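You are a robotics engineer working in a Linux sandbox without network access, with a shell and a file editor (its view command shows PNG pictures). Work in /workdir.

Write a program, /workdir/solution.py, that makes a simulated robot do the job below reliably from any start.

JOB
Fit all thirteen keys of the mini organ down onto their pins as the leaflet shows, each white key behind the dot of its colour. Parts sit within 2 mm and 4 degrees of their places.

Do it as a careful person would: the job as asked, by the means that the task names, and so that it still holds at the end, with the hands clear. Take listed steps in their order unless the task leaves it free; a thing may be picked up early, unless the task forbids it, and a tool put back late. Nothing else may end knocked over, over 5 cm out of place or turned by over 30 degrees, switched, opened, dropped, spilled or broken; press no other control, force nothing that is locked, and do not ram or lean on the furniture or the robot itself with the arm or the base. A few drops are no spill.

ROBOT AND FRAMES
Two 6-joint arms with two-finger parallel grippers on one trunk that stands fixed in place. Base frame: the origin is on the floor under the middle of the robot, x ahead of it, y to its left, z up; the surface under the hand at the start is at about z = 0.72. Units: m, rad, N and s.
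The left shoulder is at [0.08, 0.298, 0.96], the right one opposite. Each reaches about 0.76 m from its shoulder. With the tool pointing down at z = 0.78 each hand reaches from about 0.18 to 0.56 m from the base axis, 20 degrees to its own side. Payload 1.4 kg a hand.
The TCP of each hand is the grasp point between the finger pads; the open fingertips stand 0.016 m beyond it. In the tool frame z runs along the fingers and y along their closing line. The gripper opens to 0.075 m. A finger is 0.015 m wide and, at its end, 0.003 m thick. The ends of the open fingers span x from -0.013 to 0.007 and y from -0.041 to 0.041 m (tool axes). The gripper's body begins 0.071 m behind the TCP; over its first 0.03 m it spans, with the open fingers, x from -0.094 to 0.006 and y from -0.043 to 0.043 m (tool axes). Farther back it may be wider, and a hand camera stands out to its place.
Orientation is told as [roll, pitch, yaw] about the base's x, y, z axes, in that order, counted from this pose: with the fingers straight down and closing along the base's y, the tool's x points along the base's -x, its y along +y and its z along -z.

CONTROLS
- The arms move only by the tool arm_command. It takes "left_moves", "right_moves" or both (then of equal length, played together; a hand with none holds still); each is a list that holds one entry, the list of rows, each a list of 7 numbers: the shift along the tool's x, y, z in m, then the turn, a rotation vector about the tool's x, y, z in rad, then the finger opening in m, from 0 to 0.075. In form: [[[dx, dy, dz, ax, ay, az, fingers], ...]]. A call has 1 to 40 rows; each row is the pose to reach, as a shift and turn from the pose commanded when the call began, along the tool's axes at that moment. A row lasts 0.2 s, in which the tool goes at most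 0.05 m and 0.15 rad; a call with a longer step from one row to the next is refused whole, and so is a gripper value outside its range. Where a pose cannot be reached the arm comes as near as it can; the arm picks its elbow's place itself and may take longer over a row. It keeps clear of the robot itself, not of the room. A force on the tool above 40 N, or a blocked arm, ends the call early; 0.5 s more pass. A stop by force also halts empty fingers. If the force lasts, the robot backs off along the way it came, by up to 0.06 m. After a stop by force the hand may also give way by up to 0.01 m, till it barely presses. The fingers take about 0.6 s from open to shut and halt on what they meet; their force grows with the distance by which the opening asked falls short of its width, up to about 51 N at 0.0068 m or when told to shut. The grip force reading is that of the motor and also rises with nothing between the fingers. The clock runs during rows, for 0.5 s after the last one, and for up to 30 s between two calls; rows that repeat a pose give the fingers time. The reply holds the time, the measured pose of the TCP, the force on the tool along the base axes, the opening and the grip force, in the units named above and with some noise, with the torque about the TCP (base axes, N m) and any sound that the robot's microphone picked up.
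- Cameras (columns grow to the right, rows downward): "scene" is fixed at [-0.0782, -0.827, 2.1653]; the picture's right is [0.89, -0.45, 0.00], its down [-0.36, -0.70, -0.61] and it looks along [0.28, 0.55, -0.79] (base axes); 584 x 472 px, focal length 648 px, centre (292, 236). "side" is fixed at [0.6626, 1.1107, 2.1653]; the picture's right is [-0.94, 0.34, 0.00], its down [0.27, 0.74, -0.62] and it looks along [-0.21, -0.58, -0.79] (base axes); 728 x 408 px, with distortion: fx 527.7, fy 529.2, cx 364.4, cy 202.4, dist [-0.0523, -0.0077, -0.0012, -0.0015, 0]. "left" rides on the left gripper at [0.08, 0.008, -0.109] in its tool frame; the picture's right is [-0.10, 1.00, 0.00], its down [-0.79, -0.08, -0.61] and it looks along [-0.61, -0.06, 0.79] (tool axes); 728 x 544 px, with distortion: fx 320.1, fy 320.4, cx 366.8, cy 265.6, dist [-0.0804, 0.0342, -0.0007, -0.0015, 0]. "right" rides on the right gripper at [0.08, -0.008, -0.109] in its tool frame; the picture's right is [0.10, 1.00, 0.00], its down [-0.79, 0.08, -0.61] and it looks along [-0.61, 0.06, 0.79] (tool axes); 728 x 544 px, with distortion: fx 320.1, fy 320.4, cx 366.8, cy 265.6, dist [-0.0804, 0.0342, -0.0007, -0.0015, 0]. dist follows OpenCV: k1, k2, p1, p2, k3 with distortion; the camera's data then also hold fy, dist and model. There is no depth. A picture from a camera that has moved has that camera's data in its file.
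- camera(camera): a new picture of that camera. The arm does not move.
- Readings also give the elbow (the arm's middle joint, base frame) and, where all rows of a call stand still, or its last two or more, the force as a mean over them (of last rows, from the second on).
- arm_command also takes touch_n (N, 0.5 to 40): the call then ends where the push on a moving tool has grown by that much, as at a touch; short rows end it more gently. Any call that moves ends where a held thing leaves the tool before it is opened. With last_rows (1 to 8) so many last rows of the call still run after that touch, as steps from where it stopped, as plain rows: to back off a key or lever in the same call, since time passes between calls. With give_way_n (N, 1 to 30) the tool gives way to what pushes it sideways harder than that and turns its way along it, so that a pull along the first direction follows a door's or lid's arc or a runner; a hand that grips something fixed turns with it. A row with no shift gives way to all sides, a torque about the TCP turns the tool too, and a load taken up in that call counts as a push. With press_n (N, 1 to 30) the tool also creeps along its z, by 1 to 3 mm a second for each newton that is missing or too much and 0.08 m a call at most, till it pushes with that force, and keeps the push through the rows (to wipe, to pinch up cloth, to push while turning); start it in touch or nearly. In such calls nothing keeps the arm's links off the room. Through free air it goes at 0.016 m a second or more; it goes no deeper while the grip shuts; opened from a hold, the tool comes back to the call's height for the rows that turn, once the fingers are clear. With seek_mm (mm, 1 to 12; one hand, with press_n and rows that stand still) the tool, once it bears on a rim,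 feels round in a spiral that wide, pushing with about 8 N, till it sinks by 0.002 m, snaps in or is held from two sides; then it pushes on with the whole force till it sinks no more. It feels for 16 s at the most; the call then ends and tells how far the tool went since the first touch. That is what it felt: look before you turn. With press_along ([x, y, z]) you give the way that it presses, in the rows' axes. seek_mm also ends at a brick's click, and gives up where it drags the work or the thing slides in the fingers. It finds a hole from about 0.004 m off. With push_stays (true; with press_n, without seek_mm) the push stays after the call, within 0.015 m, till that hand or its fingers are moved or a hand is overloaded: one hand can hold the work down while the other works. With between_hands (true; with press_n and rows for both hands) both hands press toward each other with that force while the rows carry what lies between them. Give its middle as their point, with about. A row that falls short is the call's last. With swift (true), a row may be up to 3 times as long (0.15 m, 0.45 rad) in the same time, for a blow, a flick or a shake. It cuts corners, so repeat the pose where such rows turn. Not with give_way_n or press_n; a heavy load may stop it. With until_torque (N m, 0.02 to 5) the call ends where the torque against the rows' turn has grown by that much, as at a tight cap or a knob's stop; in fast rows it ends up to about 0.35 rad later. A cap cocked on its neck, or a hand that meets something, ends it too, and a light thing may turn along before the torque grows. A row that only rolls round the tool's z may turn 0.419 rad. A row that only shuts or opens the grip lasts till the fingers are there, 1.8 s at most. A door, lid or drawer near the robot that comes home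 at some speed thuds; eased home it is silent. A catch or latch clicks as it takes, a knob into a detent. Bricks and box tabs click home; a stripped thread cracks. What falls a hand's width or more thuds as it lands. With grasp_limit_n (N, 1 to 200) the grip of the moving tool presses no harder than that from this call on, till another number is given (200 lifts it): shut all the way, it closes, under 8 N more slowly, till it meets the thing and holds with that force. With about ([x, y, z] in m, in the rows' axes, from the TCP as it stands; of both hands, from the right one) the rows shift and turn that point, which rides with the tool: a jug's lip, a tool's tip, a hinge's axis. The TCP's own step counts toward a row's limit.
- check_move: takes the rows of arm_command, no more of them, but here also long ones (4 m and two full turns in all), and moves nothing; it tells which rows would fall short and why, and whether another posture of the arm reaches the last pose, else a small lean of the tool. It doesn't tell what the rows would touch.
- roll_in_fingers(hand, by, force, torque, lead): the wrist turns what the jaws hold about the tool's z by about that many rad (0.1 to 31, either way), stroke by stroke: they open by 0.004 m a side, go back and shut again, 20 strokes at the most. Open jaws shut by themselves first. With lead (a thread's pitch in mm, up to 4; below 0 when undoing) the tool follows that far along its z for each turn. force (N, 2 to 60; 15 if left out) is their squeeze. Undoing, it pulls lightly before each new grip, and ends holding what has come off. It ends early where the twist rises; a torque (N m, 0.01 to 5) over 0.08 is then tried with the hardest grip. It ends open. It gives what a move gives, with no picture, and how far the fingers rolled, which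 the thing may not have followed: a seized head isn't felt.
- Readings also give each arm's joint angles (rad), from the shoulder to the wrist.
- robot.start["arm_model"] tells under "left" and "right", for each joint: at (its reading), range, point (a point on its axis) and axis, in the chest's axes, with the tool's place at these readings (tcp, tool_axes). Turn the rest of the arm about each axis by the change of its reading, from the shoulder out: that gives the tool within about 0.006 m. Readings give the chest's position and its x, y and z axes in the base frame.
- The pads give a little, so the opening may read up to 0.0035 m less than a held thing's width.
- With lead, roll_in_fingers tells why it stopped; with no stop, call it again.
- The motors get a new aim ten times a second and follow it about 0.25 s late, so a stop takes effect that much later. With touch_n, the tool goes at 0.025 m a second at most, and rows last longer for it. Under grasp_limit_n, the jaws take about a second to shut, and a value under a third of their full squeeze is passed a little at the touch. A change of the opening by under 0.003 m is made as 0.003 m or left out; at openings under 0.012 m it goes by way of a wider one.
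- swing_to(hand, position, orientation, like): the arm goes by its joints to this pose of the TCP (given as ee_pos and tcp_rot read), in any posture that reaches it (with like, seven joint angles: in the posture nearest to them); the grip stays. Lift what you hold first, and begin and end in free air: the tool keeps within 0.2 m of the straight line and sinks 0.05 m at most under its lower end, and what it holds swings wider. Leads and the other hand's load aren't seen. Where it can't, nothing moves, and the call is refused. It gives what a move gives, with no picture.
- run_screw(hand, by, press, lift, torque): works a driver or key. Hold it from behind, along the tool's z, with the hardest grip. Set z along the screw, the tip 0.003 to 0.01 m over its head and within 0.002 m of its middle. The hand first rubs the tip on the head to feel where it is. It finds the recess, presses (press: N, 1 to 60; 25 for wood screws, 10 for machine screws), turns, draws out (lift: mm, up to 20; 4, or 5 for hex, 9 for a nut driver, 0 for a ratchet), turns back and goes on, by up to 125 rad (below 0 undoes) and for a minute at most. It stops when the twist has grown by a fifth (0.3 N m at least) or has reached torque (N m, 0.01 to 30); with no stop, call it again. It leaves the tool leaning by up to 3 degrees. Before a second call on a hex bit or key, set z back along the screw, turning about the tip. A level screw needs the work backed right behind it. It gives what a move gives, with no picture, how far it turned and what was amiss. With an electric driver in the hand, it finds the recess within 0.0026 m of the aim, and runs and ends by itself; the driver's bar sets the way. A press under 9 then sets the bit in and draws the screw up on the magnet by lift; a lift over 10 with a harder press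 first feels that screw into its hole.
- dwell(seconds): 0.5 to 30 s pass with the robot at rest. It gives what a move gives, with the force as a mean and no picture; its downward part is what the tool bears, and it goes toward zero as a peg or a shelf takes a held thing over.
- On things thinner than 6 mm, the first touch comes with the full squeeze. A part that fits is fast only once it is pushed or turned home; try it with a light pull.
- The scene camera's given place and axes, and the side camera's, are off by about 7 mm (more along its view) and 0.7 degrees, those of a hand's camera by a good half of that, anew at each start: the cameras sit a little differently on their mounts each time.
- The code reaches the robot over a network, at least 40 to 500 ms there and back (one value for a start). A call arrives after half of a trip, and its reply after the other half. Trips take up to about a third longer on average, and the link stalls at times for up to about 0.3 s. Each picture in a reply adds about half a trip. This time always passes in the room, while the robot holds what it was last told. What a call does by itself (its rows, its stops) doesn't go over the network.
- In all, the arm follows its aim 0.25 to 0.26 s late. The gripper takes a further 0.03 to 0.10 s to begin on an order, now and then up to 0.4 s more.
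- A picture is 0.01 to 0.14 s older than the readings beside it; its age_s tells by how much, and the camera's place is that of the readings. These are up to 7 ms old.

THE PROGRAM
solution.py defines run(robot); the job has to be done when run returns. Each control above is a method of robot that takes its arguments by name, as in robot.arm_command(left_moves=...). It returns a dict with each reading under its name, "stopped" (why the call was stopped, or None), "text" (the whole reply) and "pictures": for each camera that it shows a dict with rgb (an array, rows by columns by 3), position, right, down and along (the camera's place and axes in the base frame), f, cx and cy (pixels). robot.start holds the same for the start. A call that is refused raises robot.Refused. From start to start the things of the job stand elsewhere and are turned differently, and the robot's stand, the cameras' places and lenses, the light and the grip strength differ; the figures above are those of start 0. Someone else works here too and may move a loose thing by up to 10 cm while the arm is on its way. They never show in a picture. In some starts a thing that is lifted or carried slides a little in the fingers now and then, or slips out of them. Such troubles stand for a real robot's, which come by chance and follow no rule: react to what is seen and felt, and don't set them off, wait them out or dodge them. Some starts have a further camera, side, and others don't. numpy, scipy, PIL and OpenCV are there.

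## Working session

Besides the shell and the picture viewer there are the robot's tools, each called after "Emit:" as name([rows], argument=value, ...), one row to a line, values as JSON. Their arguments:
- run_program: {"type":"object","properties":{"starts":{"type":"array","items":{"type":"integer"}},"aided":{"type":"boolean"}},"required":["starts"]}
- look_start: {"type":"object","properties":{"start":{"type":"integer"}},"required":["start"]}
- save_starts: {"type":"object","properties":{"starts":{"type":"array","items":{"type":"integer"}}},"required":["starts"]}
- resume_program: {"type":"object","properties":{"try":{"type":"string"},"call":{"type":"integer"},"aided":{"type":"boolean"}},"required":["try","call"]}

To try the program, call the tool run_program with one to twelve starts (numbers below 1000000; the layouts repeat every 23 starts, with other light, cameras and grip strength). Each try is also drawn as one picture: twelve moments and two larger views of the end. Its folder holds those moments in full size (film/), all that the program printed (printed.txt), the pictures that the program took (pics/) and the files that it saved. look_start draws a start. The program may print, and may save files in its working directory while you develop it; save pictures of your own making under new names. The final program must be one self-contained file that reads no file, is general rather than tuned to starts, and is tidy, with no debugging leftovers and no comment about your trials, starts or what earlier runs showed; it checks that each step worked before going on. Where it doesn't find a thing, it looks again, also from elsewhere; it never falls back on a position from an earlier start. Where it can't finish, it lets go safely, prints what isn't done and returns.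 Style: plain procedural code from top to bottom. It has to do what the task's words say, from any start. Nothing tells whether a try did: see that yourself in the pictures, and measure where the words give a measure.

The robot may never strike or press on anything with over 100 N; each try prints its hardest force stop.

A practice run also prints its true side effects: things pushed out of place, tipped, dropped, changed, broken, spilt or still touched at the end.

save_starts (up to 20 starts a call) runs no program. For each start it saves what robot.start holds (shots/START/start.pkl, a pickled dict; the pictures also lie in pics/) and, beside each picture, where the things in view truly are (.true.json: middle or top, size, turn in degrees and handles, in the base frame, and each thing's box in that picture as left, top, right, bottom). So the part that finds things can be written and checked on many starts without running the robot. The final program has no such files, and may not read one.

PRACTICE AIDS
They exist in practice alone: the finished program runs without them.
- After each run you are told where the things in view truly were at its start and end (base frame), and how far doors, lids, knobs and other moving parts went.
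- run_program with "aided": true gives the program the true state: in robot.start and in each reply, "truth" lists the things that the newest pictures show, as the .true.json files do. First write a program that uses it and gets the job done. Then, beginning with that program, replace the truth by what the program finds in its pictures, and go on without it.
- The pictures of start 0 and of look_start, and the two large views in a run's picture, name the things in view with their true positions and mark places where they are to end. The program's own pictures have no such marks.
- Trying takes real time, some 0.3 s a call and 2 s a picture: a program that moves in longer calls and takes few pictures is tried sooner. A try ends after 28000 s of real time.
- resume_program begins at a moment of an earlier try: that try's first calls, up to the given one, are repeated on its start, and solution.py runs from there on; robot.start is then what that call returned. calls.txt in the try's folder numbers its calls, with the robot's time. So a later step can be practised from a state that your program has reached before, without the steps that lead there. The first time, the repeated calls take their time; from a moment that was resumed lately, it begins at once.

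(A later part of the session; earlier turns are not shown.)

Emit:
run_program(starts=[201,202,203,204,205,206,207,208,209,210,211,212])

```text
start 201: the program ran to its end; ended at 777 s after 538 calls; force stops 0; side effects: none; picture: runs/043_start201/film.png
truly, at the start (base frame, m): red-dot key middle [0.376, 0.342, 0.73], turned -57.0 degrees; orange-dot key middle [0.527, -0.138, 0.73], turned -106.0 degrees; yellow-dot key middle [0.561, 0.221, 0.73], turned -100.0 degrees; green-dot key middle [0.346, -0.23, 0.73], turned -89.0 degrees; blue-dot key middle [0.355, -0.126, 0.73], turned -78.0 degrees; purple-dot key middle [0.539, 0.303, 0.73], turned -103.0 degrees; pink-dot key middle [0.516, -0.222, 0.73], turned -74.0 degrees; black-dot key middle [0.381, 0.197, 0.73], turned -91.0 degrees; sharp key middle [0.363, 0.144, 0.736], turned 110.0 degrees; sharp key middle [0.317, 0.095, 0.736], turned -95.0 degrees; sharp key middle [0.347, 0.058, 0.736], turned -92.0 degrees; sharp key middle [0.347, 0.012, 0.736], turned -85.0 degrees; sharp key middle [0.329, -0.051, 0.736], turned -92.0 degrees; key frame middle [0.522, 0.05, 0.736], turned -90.0 degrees; album tin middle [0.348, 0.455, 0.728], turned -6.0 degrees; badge box middle [0.463, 0.455, 0.728], turned 7.0 degrees
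truly, at the end (base frame, m): red-dot key middle [0.505, 0.132, 0.746], turned -90.0 degrees; orange-dot key middle [0.505, 0.108, 0.746], turned -90.0 degrees; yellow-dot key middle [0.505, 0.085, 0.746], turned -90.0 degrees; green-dot key middle [0.506, 0.062, 0.746], turned -90.0 degrees; blue-dot key middle [0.505, 0.038, 0.746], turned -90.0 degrees; purple-dot key middle [0.505, 0.015, 0.746], turned -90.0 degrees; pink-dot key middle [0.505, -0.009, 0.746], turned -90.0 degrees; black-dot key middle [0.506, -0.032, 0.746], turned -90.0 degrees; sharp key middle [0.531, 0.123, 0.752], turned -90.0 degrees; sharp key middle [0.53, 0.094, 0.752], turned -90.0 degrees; sharp key middle [0.531, 0.052, 0.752], turned -90.0 degrees; sharp key middle [0.53, 0.027, 0.752], turned -90.0 degrees; sharp key middle [0.531, 0.0, 0.752], turned -90.0 degrees; album tin middle [0.348, 0.455, 0.728], turned -6.0 degrees; badge box middle [0.463, 0.455, 0.728], turned 7.0 degrees; brown mailer right inner wall middle [0.423, 0.581, 0.721], turned to 0.0 degrees (shut 90.0, open 0.0)
truly, parts that move: brown mailer right inner wall turns from 90 (shut) to 0 (open) degrees: 0 at the start, 0 to 0 on the way, 0 at the end
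Going back a step: the orange-dot key is not where it was.
All thirteen keys are down on their pins.

start 202: the program ran to its end; ended at 773 s after 519 calls; force stops 0; side effects: none; picture: runs/043_start202/film.png
truly, at the start (base frame, m): red-dot key middle [0.255, 0.309, 0.73], turned -77.0 degrees; orange-dot key middle [0.44, -0.102, 0.73], turned -91.0 degrees; yellow-dot key middle [0.424, 0.197, 0.73], turned -91.0 degrees; green-dot key middle [0.259, -0.217, 0.73], turned -98.0 degrees; blue-dot key middle [0.25, -0.137, 0.73], turned -88.0 degrees; purple-dot key middle [0.453, 0.281, 0.73], turned -96.0 degrees; pink-dot key middle [0.465, -0.24, 0.73], turned 163.0 degrees; black-dot key middle [0.261, 0.239, 0.73], turned -91.0 degrees; sharp key middle [0.257, 0.16, 0.736], turned 81.0 degrees; sharp key middle [0.209, 0.117, 0.736], turned -82.0 degrees; sharp key middle [0.24, 0.06, 0.736], turned -101.0 degrees; sharp key middle [0.229, -0.021, 0.736], turned -93.0 degrees; sharp key middle [0.253, -0.084, 0.736], turned 88.0 degrees; key frame middle [0.422, 0.05, 0.736], turned -90.0 degrees; trackball ball middle [0.482, 0.37, 0.744], turned 2.0 degrees; odds dish middle [0.482, 0.37, 0.729], turned 13.0 degrees
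truly, at the end (base frame, m): red-dot key middle [0.405, 0.132, 0.746], turned -90.0 degrees; orange-dot key middle [0.405, 0.109, 0.746], turned -90.0 degrees; yellow-dot key middle [0.405, 0.085, 0.746], turned -90.0 degrees; green-dot key middle [0.405, 0.062, 0.746], turned -90.0 degrees; blue-dot key middle [0.405, 0.038, 0.746], turned -90.0 degrees; purple-dot key middle [0.405, 0.015, 0.746], turned -90.0 degrees; pink-dot key middle [0.405, -0.009, 0.746], turned -90.0 degrees; black-dot key middle [0.405, -0.032, 0.746], turned -90.0 degrees; sharp key middle [0.431, 0.123, 0.752], turned -90.0 degrees; sharp key middle [0.431, 0.094, 0.752], turned -90.0 degrees; sharp key middle [0.431, 0.052, 0.752], turned -90.0 degrees; sharp key middle [0.431, 0.026, 0.752], turned -90.0 degrees; sharp key middle [0.43, 0.0, 0.752], turned -90.0 degrees; album tin middle [0.248, 0.455, 0.728], turned -6.0 degrees; badge box middle [0.363, 0.455, 0.728], turned 7.0 degrees; trackball ball middle [0.482, 0.37, 0.744], turned 2.0 degrees
Going back a step: stopped in row 1 (left hand): the held thing left the tool; the commanded pose is now the measured one.
All thirteen keys are down on their pins.

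start 203: the program ran to its end; ended at 927 s after 555 calls; force stops 0; side effects: none; picture: runs/043_start203/film.png
truly, at the start (base frame, m): red-dot key middle [0.404, 0.343, 0.73], turned -107.0 degrees; orange-dot key middle [0.583, -0.075, 0.73], turned -87.0 degrees; yellow-dot key middle [0.555, 0.275, 0.73], turned -96.0 degrees; green-dot key middle [0.356, -0.163, 0.73], turned -79.0 degrees; blue-dot key middle [0.349, -0.081, 0.73], turned -94.0 degrees; purple-dot key middle [0.561, 0.341, 0.73], turned -78.0 degrees; pink-dot key middle [0.566, -0.17, 0.73], turned -129.0 degrees; black-dot key middle [0.389, 0.261, 0.73], turned -98.0 degrees; sharp key middle [0.328, 0.198, 0.736], turned -100.0 degrees; sharp key middle [0.322, 0.151, 0.736], turned -105.0 degrees; sharp key middle [0.31, 0.105, 0.736], turned -88.0 degrees; sharp key middle [0.322, 0.044, 0.736], turned -100.0 degrees; sharp key middle [0.324, -0.019, 0.736], turned 60.0 degrees; key frame middle [0.522, 0.1, 0.736], turned -90.0 degrees; album tin middle [0.348, 0.505, 0.728], turned -6.0 degrees; badge box middle [0.463, 0.505, 0.728], turned 7.0 degrees
truly, at the end (base frame, m): red-dot key middle [0.505, 0.182, 0.746], turned -90.0 degrees; orange-dot key middle [0.505, 0.159, 0.746], turned -90.0 degrees; yellow-dot key middle [0.505, 0.135, 0.746], turned -90.0 degrees; green-dot key middle [0.506, 0.111, 0.746], turned -90.0 degrees; blue-dot key middle [0.505, 0.088, 0.746], turned -90.0 degrees; purple-dot key middle [0.506, 0.065, 0.746], turned -90.0 degrees; pink-dot key middle [0.505, 0.041, 0.746], turned -90.0 degrees; black-dot key middle [0.506, 0.018, 0.746], turned -90.0 degrees; sharp key middle [0.53, 0.173, 0.752], turned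 -90.0 degrees; sharp key middle [0.53, 0.145, 0.752], turned -90.0 degrees; sharp key middle [0.53, 0.102, 0.752], turned -90.0 degrees; sharp key middle [0.531, 0.077, 0.752], turned -90.0 degrees; sharp key middle [0.531, 0.05, 0.752], turned -90.0 degrees; album tin middle [0.348, 0.505, 0.728], turned -6.0 degrees; badge box middle [0.463, 0.505, 0.728], turned 7.0 degrees; brown mailer right inner wall middle [0.423, 0.631, 0.721], turned to 0.0 degrees (shut 90.0, open 0.0)
truly, parts that move: brown mailer right inner wall turns from 90 (shut) to 0 (open) degrees: 0 at the start, 0 to 0 on the way, 0 at the end
Going back a step: the red-dot key is not where it was.
All thirteen keys are down on their pins.

start 204: the program ran to its end; ended at 762 s after 521 calls; force stops 0; side effects: none; picture: runs/043_start204/film.png
truly, at the start (base frame, m): red-dot key middle [0.295, 0.206, 0.73], turned -58.0 degrees; orange-dot key middle [0.516, -0.214, 0.73], turned -96.0 degrees; yellow-dot key middle [0.504, 0.121, 0.73], turned -80.0 degrees; green-dot key middle [0.323, -0.316, 0.73], turned -86.0 degrees; blue-dot key middle [0.336, -0.251, 0.73], turned -85.0 degrees; purple-dot key middle [0.515, 0.188, 0.73], turned -100.0 degrees; pink-dot key middle [0.506, -0.307, 0.73], turned -94.0 degrees; black-dot key middle [0.305, 0.11, 0.73], turned -89.0 degrees; sharp key middle [0.276, 0.048, 0.736], turned -77.0 degrees; sharp key middle [0.261, -0.004, 0.736], turned -101.0 degrees; sharp key middle [0.267, -0.052, 0.736], turned -105.0 degrees; sharp key middle [0.291, -0.109, 0.736], turned -94.0 degrees; sharp key middle [0.264, -0.178, 0.736], turned -126.0 degrees; key frame middle [0.472, -0.05, 0.736], turned -90.0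 degrees; album tin middle [0.298, 0.355, 0.728], turned -6.0 degrees; badge box middle [0.413, 0.355, 0.728], turned 7.0 degrees
truly, at the end (base frame, m): red-dot key middle [0.456, 0.033, 0.746], turned -90.0 degrees; orange-dot key middle [0.456, 0.009, 0.746], turned -90.0 degrees; yellow-dot key middle [0.455, -0.015, 0.746], turned -90.0 degrees; green-dot key middle [0.455, -0.038, 0.746], turned -90.0 degrees; blue-dot key middle [0.455, -0.062, 0.746], turned -90.0 degrees; purple-dot key middle [0.455, -0.085, 0.746], turned -90.0 degrees; pink-dot key middle [0.455, -0.109, 0.746], turned -90.0 degrees; black-dot key middle [0.455, -0.133, 0.746], turned -90.0 degrees; sharp key middle [0.481, 0.023, 0.752], turned -90.0 degrees; sharp key middle [0.48, -0.006, 0.752], turned -90.0 degrees; sharp key middle [0.481, -0.047, 0.752], turned -90.0 degrees; sharp key middle [0.481, -0.074, 0.752], turned -90.0 degrees; sharp key middle [0.481, -0.1, 0.752], turned -90.0 degrees; album tin middle [0.298, 0.355, 0.728], turned -6.0 degrees; brown mailer right inner wall middle [0.373, 0.481, 0.721], turned to 0.0 degrees (shut 90.0, open 0.0); badge box middle [0.413, 0.355, 0.728], turned 7.0 degrees
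truly, parts that move: brown mailer right inner wall turns from 90 (shut) to 0 (open) degrees: 0 at the start, 0 to 0 on the way, 0 at the end
All thirteen keys are down on their pins.

start 205: the program ran to its end; ended at 674 s after 486 calls; force stops 0; side effects: none; picture: runs/043_start205/film.png
truly, at the start (base frame, m): red-dot key middle [0.395, 0.459, 0.73], turned -55.0 degrees; orange-dot key middle [0.525, -0.018, 0.73], turned -91.0 degrees; yellow-dot key middle [0.488, 0.317, 0.73], turned -113.0 degrees; green-dot key middle [0.338, -0.102, 0.73], turned -119.0 degrees; blue-dot key middle [0.335, -0.02, 0.73], turned -92.0 degrees; purple-dot key middle [0.539, 0.433, 0.73], turned -61.0 degrees; pink-dot key middle [0.5, -0.111, 0.73], turned -116.0 degrees; black-dot key middle [0.337, 0.32, 0.73], turned 72.0 degrees; sharp key middle [0.31, 0.243, 0.736], turned -84.0 degrees; sharp key middle [0.328, 0.186, 0.736], turned -93.0 degrees; sharp key middle [0.315, 0.151, 0.736], turned -95.0 degrees; sharp key middle [0.309, 0.115, 0.736], turned -91.0 degrees; sharp key middle [0.336, 0.076, 0.736], turned -99.0 degrees; key frame middle [0.522, 0.15, 0.736], turned -90.0 degrees; album tin middle [0.348, 0.555, 0.728], turned -6.0 degrees; badge box middle [0.463, 0.555, 0.728], turned 7.0 degrees
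truly, at the end (base frame, m): red-dot key middle [0.505, 0.232, 0.746], turned -90.0 degrees; orange-dot key middle [0.506, 0.209, 0.746], turned -90.0 degrees; yellow-dot key middle [0.506, 0.185, 0.746], turned -90.0 degrees; green-dot key middle [0.505, 0.162, 0.746], turned -90.0 degrees; blue-dot key middle [0.505, 0.138, 0.746], turned -90.0 degrees; purple-dot key middle [0.505, 0.115, 0.746], turned -90.0 degrees; pink-dot key middle [0.505, 0.091, 0.746], turned -90.0 degrees; black-dot key middle [0.505, 0.068, 0.746], turned -90.0 degrees; sharp key middle [0.531, 0.223, 0.752], turned -90.0 degrees; sharp key middle [0.531, 0.195, 0.752], turned -90.0 degrees; sharp key middle [0.531, 0.153, 0.752], turned -90.0 degrees; sharp key middle [0.531, 0.126, 0.752], turned -90.0 degrees; sharp key middle [0.531, 0.1, 0.752], turned -90.0 degrees; album tin middle [0.348, 0.555, 0.728], turned -6.0 degrees; badge box middle [0.463, 0.555, 0.728], turned 7.0 degrees; brown mailer right inner wall middle [0.423, 0.681, 0.721], turned to 0.0 degrees (shut 90.0, open 0.0)
truly, parts that move: brown mailer right inner wall turns from 90 (shut) to 0 (open) degrees: 0 at the start, 0 to 0 on the way, 0 at the end
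Going back a step: the red-dot key is not where it was.
All thirteen keys are down on their pins.

start 206: the program ran to its end; ended at 729 s after 527 calls; force stops 0; side effects: none; picture: runs/043_start206/film.png
truly, at the start (base frame, m): red-dot key middle [0.322, 0.387, 0.73], turned -104.0 degrees; orange-dot key middle [0.51, -0.048, 0.73], turned -93.0 degrees; yellow-dot key middle [0.515, 0.264, 0.73], turned -95.0 degrees; green-dot key middle [0.34, -0.15, 0.73], turned -84.0 degrees; blue-dot key middle [0.342, -0.055, 0.73], turned -75.0 degrees; purple-dot key middle [0.486, 0.395, 0.73], turned -58.0 degrees; pink-dot key middle [0.52, -0.161, 0.73], turned -69.0 degrees; black-dot key middle [0.305, 0.269, 0.73], turned -90.0 degrees; sharp key middle [0.287, 0.208, 0.736], turned -70.0 degrees; sharp key middle [0.276, 0.134, 0.736], turned -84.0 degrees; sharp key middle [0.274, 0.097, 0.736], turned -88.0 degrees; sharp key middle [0.276, 0.052, 0.736], turned -99.0 degrees; sharp key middle [0.266, 0.006, 0.736], turned -96.0 degrees; key frame middle [0.472, 0.1, 0.736], turned -90.0 degrees; album tin middle [0.298, 0.505, 0.728], turned -6.0 degrees; badge box middle [0.413, 0.505, 0.728], turned 7.0 degrees
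truly, at the end (base frame, m): red-dot key middle [0.455, 0.182, 0.746], turned -90.0 degrees; orange-dot key middle [0.455, 0.159, 0.746], turned -90.0 degrees; yellow-dot key middle [0.455, 0.135, 0.746], turned -90.0 degrees; green-dot key middle [0.455, 0.112, 0.746], turned -90.0 degrees; blue-dot key middle [0.455, 0.088, 0.746], turned -90.0 degrees; purple-dot key middle [0.455, 0.065, 0.746], turned -90.0 degrees; pink-dot key middle [0.455, 0.041, 0.746], turned -90.0 degrees; black-dot key middle [0.455, 0.018, 0.746], turned -90.0 degrees; sharp key middle [0.481, 0.173, 0.752], turned -90.0 degrees; sharp key middle [0.481, 0.145, 0.752], turned -90.0 degrees; sharp key middle [0.48, 0.103, 0.752], turned -90.0 degrees; sharp key middle [0.481, 0.076, 0.752], turned -90.0 degrees; sharp key middle [0.481, 0.05, 0.752], turned -90.0 degrees; album tin middle [0.298, 0.505, 0.728], turned -6.0 degrees; badge box middle [0.413, 0.505, 0.728], turned 7.0 degrees; brown mailer right inner wall middle [0.373, 0.631, 0.721], turned to 0.0 degrees (shut 90.0, open 0.0)
truly, parts that move: brown mailer right inner wall turns from 90 (shut) to 0 (open) degrees: 0 at the start, 0 to 0 on the way, 0 at the end
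Going back a step: the blue-dot key is not where it was.
All thirteen keys are down on their pins.

start 207: the program ran to its end; ended at 676 s after 489 calls; force stops 0; side effects: none; picture: runs/043_start207/film.png
truly, at the start (base frame, m): red-dot key middle [0.345, 0.41, 0.73], turned -109.0 degrees; orange-dot key middle [0.476, -0.039, 0.73], turned -92.0 degrees; yellow-dot key middle [0.459, 0.322, 0.73], turned -103.0 degrees; green-dot key middle [0.269, -0.131, 0.73], turned 77.0 degrees; blue-dot key middle [0.289, -0.035, 0.73], turned -90.0 degrees; purple-dot key middle [0.538, 0.383, 0.73], turned -85.0 degrees; pink-dot key middle [0.471, -0.119, 0.73], turned -86.0 degrees; black-dot key middle [0.249, 0.3, 0.73], turned -93.0 degrees; sharp key middle [0.245, 0.242, 0.736], turned -83.0 degrees; sharp key middle [0.226, 0.196, 0.736], turned -101.0 degrees; sharp key middle [0.23, 0.149, 0.736], turned -83.0 degrees; sharp key middle [0.244, 0.102, 0.736], turned -90.0 degrees; sharp key middle [0.251, 0.026, 0.736], turned -53.0 degrees; key frame middle [0.422, 0.15, 0.736], turned -90.0 degrees; badge box middle [0.363, 0.555, 0.728], turned 7.0 degrees; album tin middle [0.248, 0.555, 0.728], turned -6.0 degrees
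truly, at the end (base frame, m): red-dot key middle [0.406, 0.232, 0.746], turned -90.0 degrees; orange-dot key middle [0.405, 0.209, 0.746], turned -90.0 degrees; yellow-dot key middle [0.405, 0.185, 0.746], turned -90.0 degrees; green-dot key middle [0.405, 0.162, 0.746], turned -90.0 degrees; blue-dot key middle [0.405, 0.138, 0.746], turned -90.0 degrees; purple-dot key middle [0.405, 0.115, 0.746], turned -90.0 degrees; pink-dot key middle [0.405, 0.091, 0.746], turned -90.0 degrees; black-dot key middle [0.406, 0.068, 0.746], turned -90.0 degrees; sharp key middle [0.431, 0.223, 0.752], turned -90.0 degrees; sharp key middle [0.431, 0.194, 0.752], turned -90.0 degrees; sharp key middle [0.431, 0.152, 0.752], turned -90.0 degrees; sharp key middle [0.431, 0.127, 0.752], turned -91.0 degrees; sharp key middle [0.431, 0.1, 0.752], turned -90.0 degrees; album tin middle [0.248, 0.555, 0.728], turned -6.0 degrees; badge box middle [0.363, 0.555, 0.728], turned 7.0 degrees; demo tape box middle [0.478, 0.57, 0.728], turned -2.0 degrees
All thirteen keys are down on their pins.

start 208: the program ran to its end; ended at 957 s after 567 calls; force stops 0; side effects: none; picture: runs/043_start208/film.png
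truly, at the start (base frame, m): red-dot key middle [0.305, 0.306, 0.73], turned -87.0 degrees; orange-dot key middle [0.504, -0.108, 0.73], turned -92.0 degrees; yellow-dot key middle [0.483, 0.213, 0.73], turned -102.0 degrees; green-dot key middle [0.287, -0.226, 0.73], turned -101.0 degrees; blue-dot key middle [0.34, -0.137, 0.73], turned -87.0 degrees; purple-dot key middle [0.511, 0.306, 0.73], turned -59.0 degrees; pink-dot key middle [0.482, -0.213, 0.73], turned -107.0 degrees; black-dot key middle [0.316, 0.219, 0.73], turned -107.0 degrees; sharp key middle [0.264, 0.136, 0.736], turned -89.0 degrees; sharp key middle [0.287, 0.105, 0.736], turned -90.0 degrees; sharp key middle [0.278, 0.054, 0.736], turned -83.0 degrees; sharp key middle [0.289, 0.011, 0.736], turned -92.0 degrees; sharp key middle [0.313, -0.068, 0.736], turned 36.0 degrees; key frame middle [0.472, 0.05, 0.736], turned -90.0 degrees; leaflet middle [0.704, -0.013, 0.853], turned -92.0 degrees; album tin middle [0.298, 0.455, 0.728], turned -6.0 degrees
truly, at the end (base frame, m): red-dot key middle [0.455, 0.132, 0.746], turned -90.0 degrees; orange-dot key middle [0.455, 0.109, 0.746], turned -90.0 degrees; yellow-dot key middle [0.455, 0.085, 0.746], turned -90.0 degrees; green-dot key middle [0.455, 0.062, 0.746], turned -90.0 degrees; blue-dot key middle [0.455, 0.039, 0.746], turned -90.0 degrees; purple-dot key middle [0.455, 0.015, 0.746], turned -90.0 degrees; pink-dot key middle [0.455, -0.008, 0.746], turned -90.0 degrees; black-dot key middle [0.455, -0.032, 0.746], turned -90.0 degrees; sharp key middle [0.481, 0.123, 0.752], turned -90.0 degrees; sharp key middle [0.481, 0.094, 0.752], turned -90.0 degrees; sharp key middle [0.481, 0.053, 0.752], turned -90.0 degrees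; sharp key middle [0.48, 0.026, 0.752], turned -90.0 degrees; sharp key middle [0.48, 0.0, 0.752], turned -90.0 degrees; album tin middle [0.298, 0.455, 0.728], turned -6.0 degrees; badge box middle [0.413, 0.455, 0.728], turned 7.0 degrees; brown mailer right inner wall middle [0.373, 0.581, 0.721], turned to 0.0 degrees (shut 90.0, open 0.0)
truly, parts that move: brown mailer right inner wall turns from 90 (shut) to 0 (open) degrees: 0 at the start, 0 to 0 on the way, 0 at the end
Going back a step: the red-dot key is not where it was.
All thirteen keys are down on their pins.

start 209: the program ran to its end; ended at 729 s after 530 calls; force stops 0; side effects: none; picture: runs/043_start209/film.png
truly, at the start (base frame, m): red-dot key middle [0.386, 0.363, 0.73], turned -69.0 degrees; orange-dot key middle [0.565, -0.101, 0.73], turned -107.0 degrees; yellow-dot key middle [0.518, 0.268, 0.73], turned -87.0 degrees; green-dot key middle [0.336, -0.178, 0.73], turned -92.0 degrees; blue-dot key middle [0.371, -0.101, 0.73], turned -89.0 degrees; purple-dot key middle [0.538, 0.361, 0.73], turned -78.0 degrees; pink-dot key middle [0.62, -0.167, 0.73], turned -90.0 degrees; black-dot key middle [0.362, 0.281, 0.73], turned -72.0 degrees; sharp key middle [0.329, 0.193, 0.736], turned -86.0 degrees; sharp key middle [0.348, 0.137, 0.736], turned -83.0 degrees; sharp key middle [0.31, 0.082, 0.736], turned -89.0 degrees; sharp key middle [0.359, 0.051, 0.736], turned -89.0 degrees; sharp key middle [0.367, -0.031, 0.736], turned -40.0 degrees; key frame middle [0.522, 0.1, 0.736], turned -90.0 degrees; album tin middle [0.348, 0.505, 0.728], turned -6.0 degrees; badge box middle [0.463, 0.505, 0.728], turned 7.0 degrees
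truly, at the end (base frame, m): red-dot key middle [0.505, 0.182, 0.746], turned -90.0 degrees; orange-dot key middle [0.505, 0.159, 0.746], turned -90.0 degrees; yellow-dot key middle [0.505, 0.135, 0.746], turned -90.0 degrees; green-dot key middle [0.506, 0.112, 0.746], turned -90.0 degrees; blue-dot key middle [0.505, 0.088, 0.746], turned -90.0 degrees; purple-dot key middle [0.506, 0.065, 0.746], turned -90.0 degrees; pink-dot key middle [0.506, 0.041, 0.746], turned -90.0 degrees; black-dot key middle [0.506, 0.018, 0.746], turned -90.0 degrees; sharp key middle [0.531, 0.173, 0.752], turned -90.0 degrees; sharp key middle [0.53, 0.144, 0.752], turned -90.0 degrees; sharp key middle [0.53, 0.102, 0.752], turned -90.0 degrees; sharp key middle [0.53, 0.077, 0.752], turned -90.0 degrees; sharp key middle [0.531, 0.051, 0.752], turned -90.0 degrees; album tin middle [0.348, 0.505, 0.728], turned -6.0 degrees; badge box middle [0.463, 0.505, 0.728], turned 7.0 degrees; brown mailer right inner wall middle [0.423, 0.631, 0.721], turned to 0.0 degrees (shut 90.0, open 0.0)
truly, parts that move: brown mailer right inner wall turns from 90 (shut) to 0 (open) degrees: 0 at the start, 0 to 0 on the way, 0 at the end
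Going back a step: the pink-dot key is not where it was.
All thirteen keys are down on their pins.

start 210: the program ran to its end; ended at 702 s after 508 calls; force stops 0; side effects: none; picture: runs/043_start210/film.png
truly, at the start (base frame, m): red-dot key middle [0.445, 0.318, 0.73], turned 87.0 degrees; orange-dot key middle [0.554, -0.2, 0.73], turned -118.0 degrees; yellow-dot key middle [0.491, 0.151, 0.73], turned -89.0 degrees; green-dot key middle [0.355, -0.255, 0.73], turned -84.0 degrees; blue-dot key middle [0.385, -0.201, 0.73], turned -93.0 degrees; purple-dot key middle [0.563, 0.303, 0.73], turned 4.0 degrees; pink-dot key middle [0.561, -0.281, 0.73], turned -83.0 degrees; black-dot key middle [0.336, 0.153, 0.73], turned -98.0 degrees; sharp key middle [0.346, 0.097, 0.736], turned -83.0 degrees; sharp key middle [0.337, 0.054, 0.736], turned -77.0 degrees; sharp key middle [0.336, 0.015, 0.736], turned -91.0 degrees; sharp key middle [0.345, -0.041, 0.736], turned -58.0 degrees; sharp key middle [0.337, -0.125, 0.736], turned -55.0 degrees; key frame middle [0.522, 0.0, 0.736], turned -90.0 degrees; album tin middle [0.348, 0.405, 0.728], turned -6.0 degrees
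truly, at the end (base frame, m): red-dot key middle [0.505, 0.082, 0.746], turned -90.0 degrees; orange-dot key middle [0.506, 0.059, 0.746], turned -90.0 degrees; yellow-dot key middle [0.506, 0.035, 0.746], turned -90.0 degrees; green-dot key middle [0.505, 0.012, 0.746], turned -90.0 degrees; blue-dot key middle [0.505, -0.012, 0.746], turned -90.0 degrees; purple-dot key middle [0.505, -0.035, 0.746], turned -90.0 degrees; pink-dot key middle [0.506, -0.059, 0.746], turned -90.0 degrees; black-dot key middle [0.505, -0.082, 0.746], turned -90.0 degrees; sharp key middle [0.531, 0.073, 0.752], turned -90.0 degrees; sharp key middle [0.53, 0.044, 0.752], turned -90.0 degrees; sharp key middle [0.531, 0.002, 0.752], turned -90.0 degrees; sharp key middle [0.53, -0.024, 0.752], turned -90.0 degrees; sharp key middle [0.531, -0.05, 0.752], turned -90.0 degrees; album tin middle [0.348, 0.405, 0.728], turned -6.0 degrees; badge box middle [0.463, 0.405, 0.728], turned 7.0 degrees; brown mailer right inner wall middle [0.423, 0.531, 0.721], turned to 0.0 degrees (shut 90.0, open 0.0)
truly, parts that move: brown mailer right inner wall turns from 90 (shut) to 0 (open) degrees: 0 at the start, 0 to 0 on the way, 0 at the end
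Going back a step: the sharp key is not where it was.
All thirteen keys are down on their pins.

start 211: the program ran to its end; ended at 873 s after 552 calls; force stops 0; side effects: none; picture: runs/043_start211/film.png
truly, at the start (base frame, m): red-dot key middle [0.359, 0.337, 0.73], turned -77.0 degrees; orange-dot key middle [0.547, -0.056, 0.73], turned -103.0 degrees; yellow-dot key middle [0.565, 0.29, 0.73], turned -98.0 degrees; green-dot key middle [0.369, -0.16, 0.73], turned -101.0 degrees; blue-dot key middle [0.375, -0.097, 0.73], turned 81.0 degrees; purple-dot key middle [0.541, 0.385, 0.73], turned -113.0 degrees; pink-dot key middle [0.571, -0.143, 0.73], turned -80.0 degrees; black-dot key middle [0.363, 0.269, 0.73], turned -84.0 degrees; sharp key middle [0.344, 0.216, 0.736], turned -79.0 degrees; sharp key middle [0.339, 0.147, 0.736], turned -79.0 degrees; sharp key middle [0.313, 0.102, 0.736], turned -96.0 degrees; sharp key middle [0.321, 0.068, 0.736], turned -89.0 degrees; sharp key middle [0.333, -0.001, 0.736], turned 109.0 degrees; key frame middle [0.522, 0.1, 0.736], turned -90.0 degrees; album tin middle [0.348, 0.505, 0.728], turned -6.0 degrees; badge box middle [0.463, 0.505, 0.728], turned 7.0 degrees
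truly, at the end (base frame, m): red-dot key middle [0.505, 0.182, 0.746], turned -90.0 degrees; orange-dot key middle [0.505, 0.159, 0.746], turned -90.0 degrees; yellow-dot key middle [0.505, 0.135, 0.746], turned -90.0 degrees; green-dot key middle [0.505, 0.112, 0.746], turned -90.0 degrees; blue-dot key middle [0.505, 0.088, 0.746], turned -90.0 degrees; purple-dot key middle [0.505, 0.065, 0.746], turned -90.0 degrees; pink-dot key middle [0.506, 0.042, 0.746], turned -90.0 degrees; black-dot key middle [0.505, 0.018, 0.746], turned -90.0 degrees; sharp key middle [0.531, 0.173, 0.752], turned -90.0 degrees; sharp key middle [0.531, 0.144, 0.752], turned -90.0 degrees; sharp key middle [0.53, 0.103, 0.752], turned -90.0 degrees; sharp key middle [0.531, 0.076, 0.752], turned -90.0 degrees; sharp key middle [0.531, 0.05, 0.752], turned -90.0 degrees; album tin middle [0.348, 0.505, 0.728], turned -6.0 degrees; badge box middle [0.463, 0.505, 0.728], turned 7.0 degrees; brown mailer right inner wall middle [0.423, 0.631, 0.721], turned to 0.0 degrees (shut 90.0, open 0.0)
truly, parts that move: brown mailer right inner wall turns from 90 (shut) to 0 (open) degrees: 0 at the start, 0 to 0 on the way, 0 at the end
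Going back a step: the red-dot key is not where it was.
All thirteen keys are down on their pins.

start 212: the program ran to its end; ended at 749 s after 511 calls; force stops 0; side effects: none; picture: runs/043_start212/film.png
truly, at the start (base frame, m): red-dot key middle [0.408, 0.223, 0.73], turned -82.0 degrees; orange-dot key middle [0.546, -0.223, 0.73], turned -95.0 degrees; yellow-dot key middle [0.511, 0.114, 0.73], turned -88.0 degrees; green-dot key middle [0.386, -0.314, 0.73], turned -74.0 degrees; blue-dot key middle [0.37, -0.243, 0.73], turned -89.0 degrees; purple-dot key middle [0.559, 0.238, 0.73], turned -110.0 degrees; pink-dot key middle [0.558, -0.276, 0.73], turned -91.0 degrees; black-dot key middle [0.36, 0.148, 0.73], turned -88.0 degrees; sharp key middle [0.326, 0.087, 0.736], turned -68.0 degrees; sharp key middle [0.309, 0.01, 0.736], turned -86.0 degrees; sharp key middle [0.346, -0.042, 0.736], turned -105.0 degrees; sharp key middle [0.328, -0.093, 0.736], turned -82.0 degrees; sharp key middle [0.342, -0.158, 0.736], turned 49.0 degrees; key frame middle [0.522, -0.05, 0.736], turned -90.0 degrees; album tin middle [0.348, 0.355, 0.728], turned -6.0 degrees; badge box middle [0.463, 0.355, 0.728], turned 7.0 degrees
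truly, at the end (base frame, m): red-dot key middle [0.506, 0.033, 0.746], turned -90.0 degrees; orange-dot key middle [0.505, 0.009, 0.746], turned -90.0 degrees; yellow-dot key middle [0.506, -0.015, 0.746], turned -90.0 degrees; green-dot key middle [0.505, -0.038, 0.746], turned -90.0 degrees; blue-dot key middle [0.505, -0.062, 0.746], turned -90.0 degrees; purple-dot key middle [0.505, -0.085, 0.746], turned -90.0 degrees; pink-dot key middle [0.506, -0.109, 0.746], turned -90.0 degrees; black-dot key middle [0.506, -0.132, 0.746], turned -90.0 degrees; sharp key middle [0.531, 0.023, 0.752], turned -90.0 degrees; sharp key middle [0.53, -0.006, 0.752], turned -90.0 degrees; sharp key middle [0.531, -0.047, 0.752], turned -90.0 degrees; sharp key middle [0.531, -0.073, 0.752], turned -90.0 degrees; sharp key middle [0.531, -0.1, 0.752], turned -90.0 degrees; album tin middle [0.348, 0.355, 0.728], turned -6.0 degrees; badge box middle [0.463, 0.355, 0.728], turned 7.0 degrees; brown mailer right inner wall middle [0.423, 0.481, 0.721], turned to 0.0 degrees (shut 90.0, open 0.0)
truly, parts that move: brown mailer right inner wall turns from 90 (shut) to 0 (open) degrees: 0 at the start, 0 to 0 on the way, 0 at the end
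Going back a step: the pink-dot key is not where it was.
All thirteen keys are down on their pins.
```

```bash
cd /workdir && ls runs/043_start201 | head -20; ls runs/043_start201/film | head -20; cat final.sh; ls src
```

```text
calls.txt
film
film.png
pics
printed.txt
solution.py
00_0s.png
01_28s.png
02_53s.png
03_94s.png
04_126s.png
05_177s.png
06_223s.png
07_302s.png
08_374s.png
09_517s.png
10_644s.png
11_777s.png
#!/bin/bash
cd /workdir; cat src/[a-z]_*.py | grep -v '^ *log(' > solution.py; python3 unused.py solution.py; wc -l solution.py
a_base.py
b_shapes.py
c_vision.py
d_calib.py
e_survey.py
f_plan.py
g_work.py
z_run.py
```

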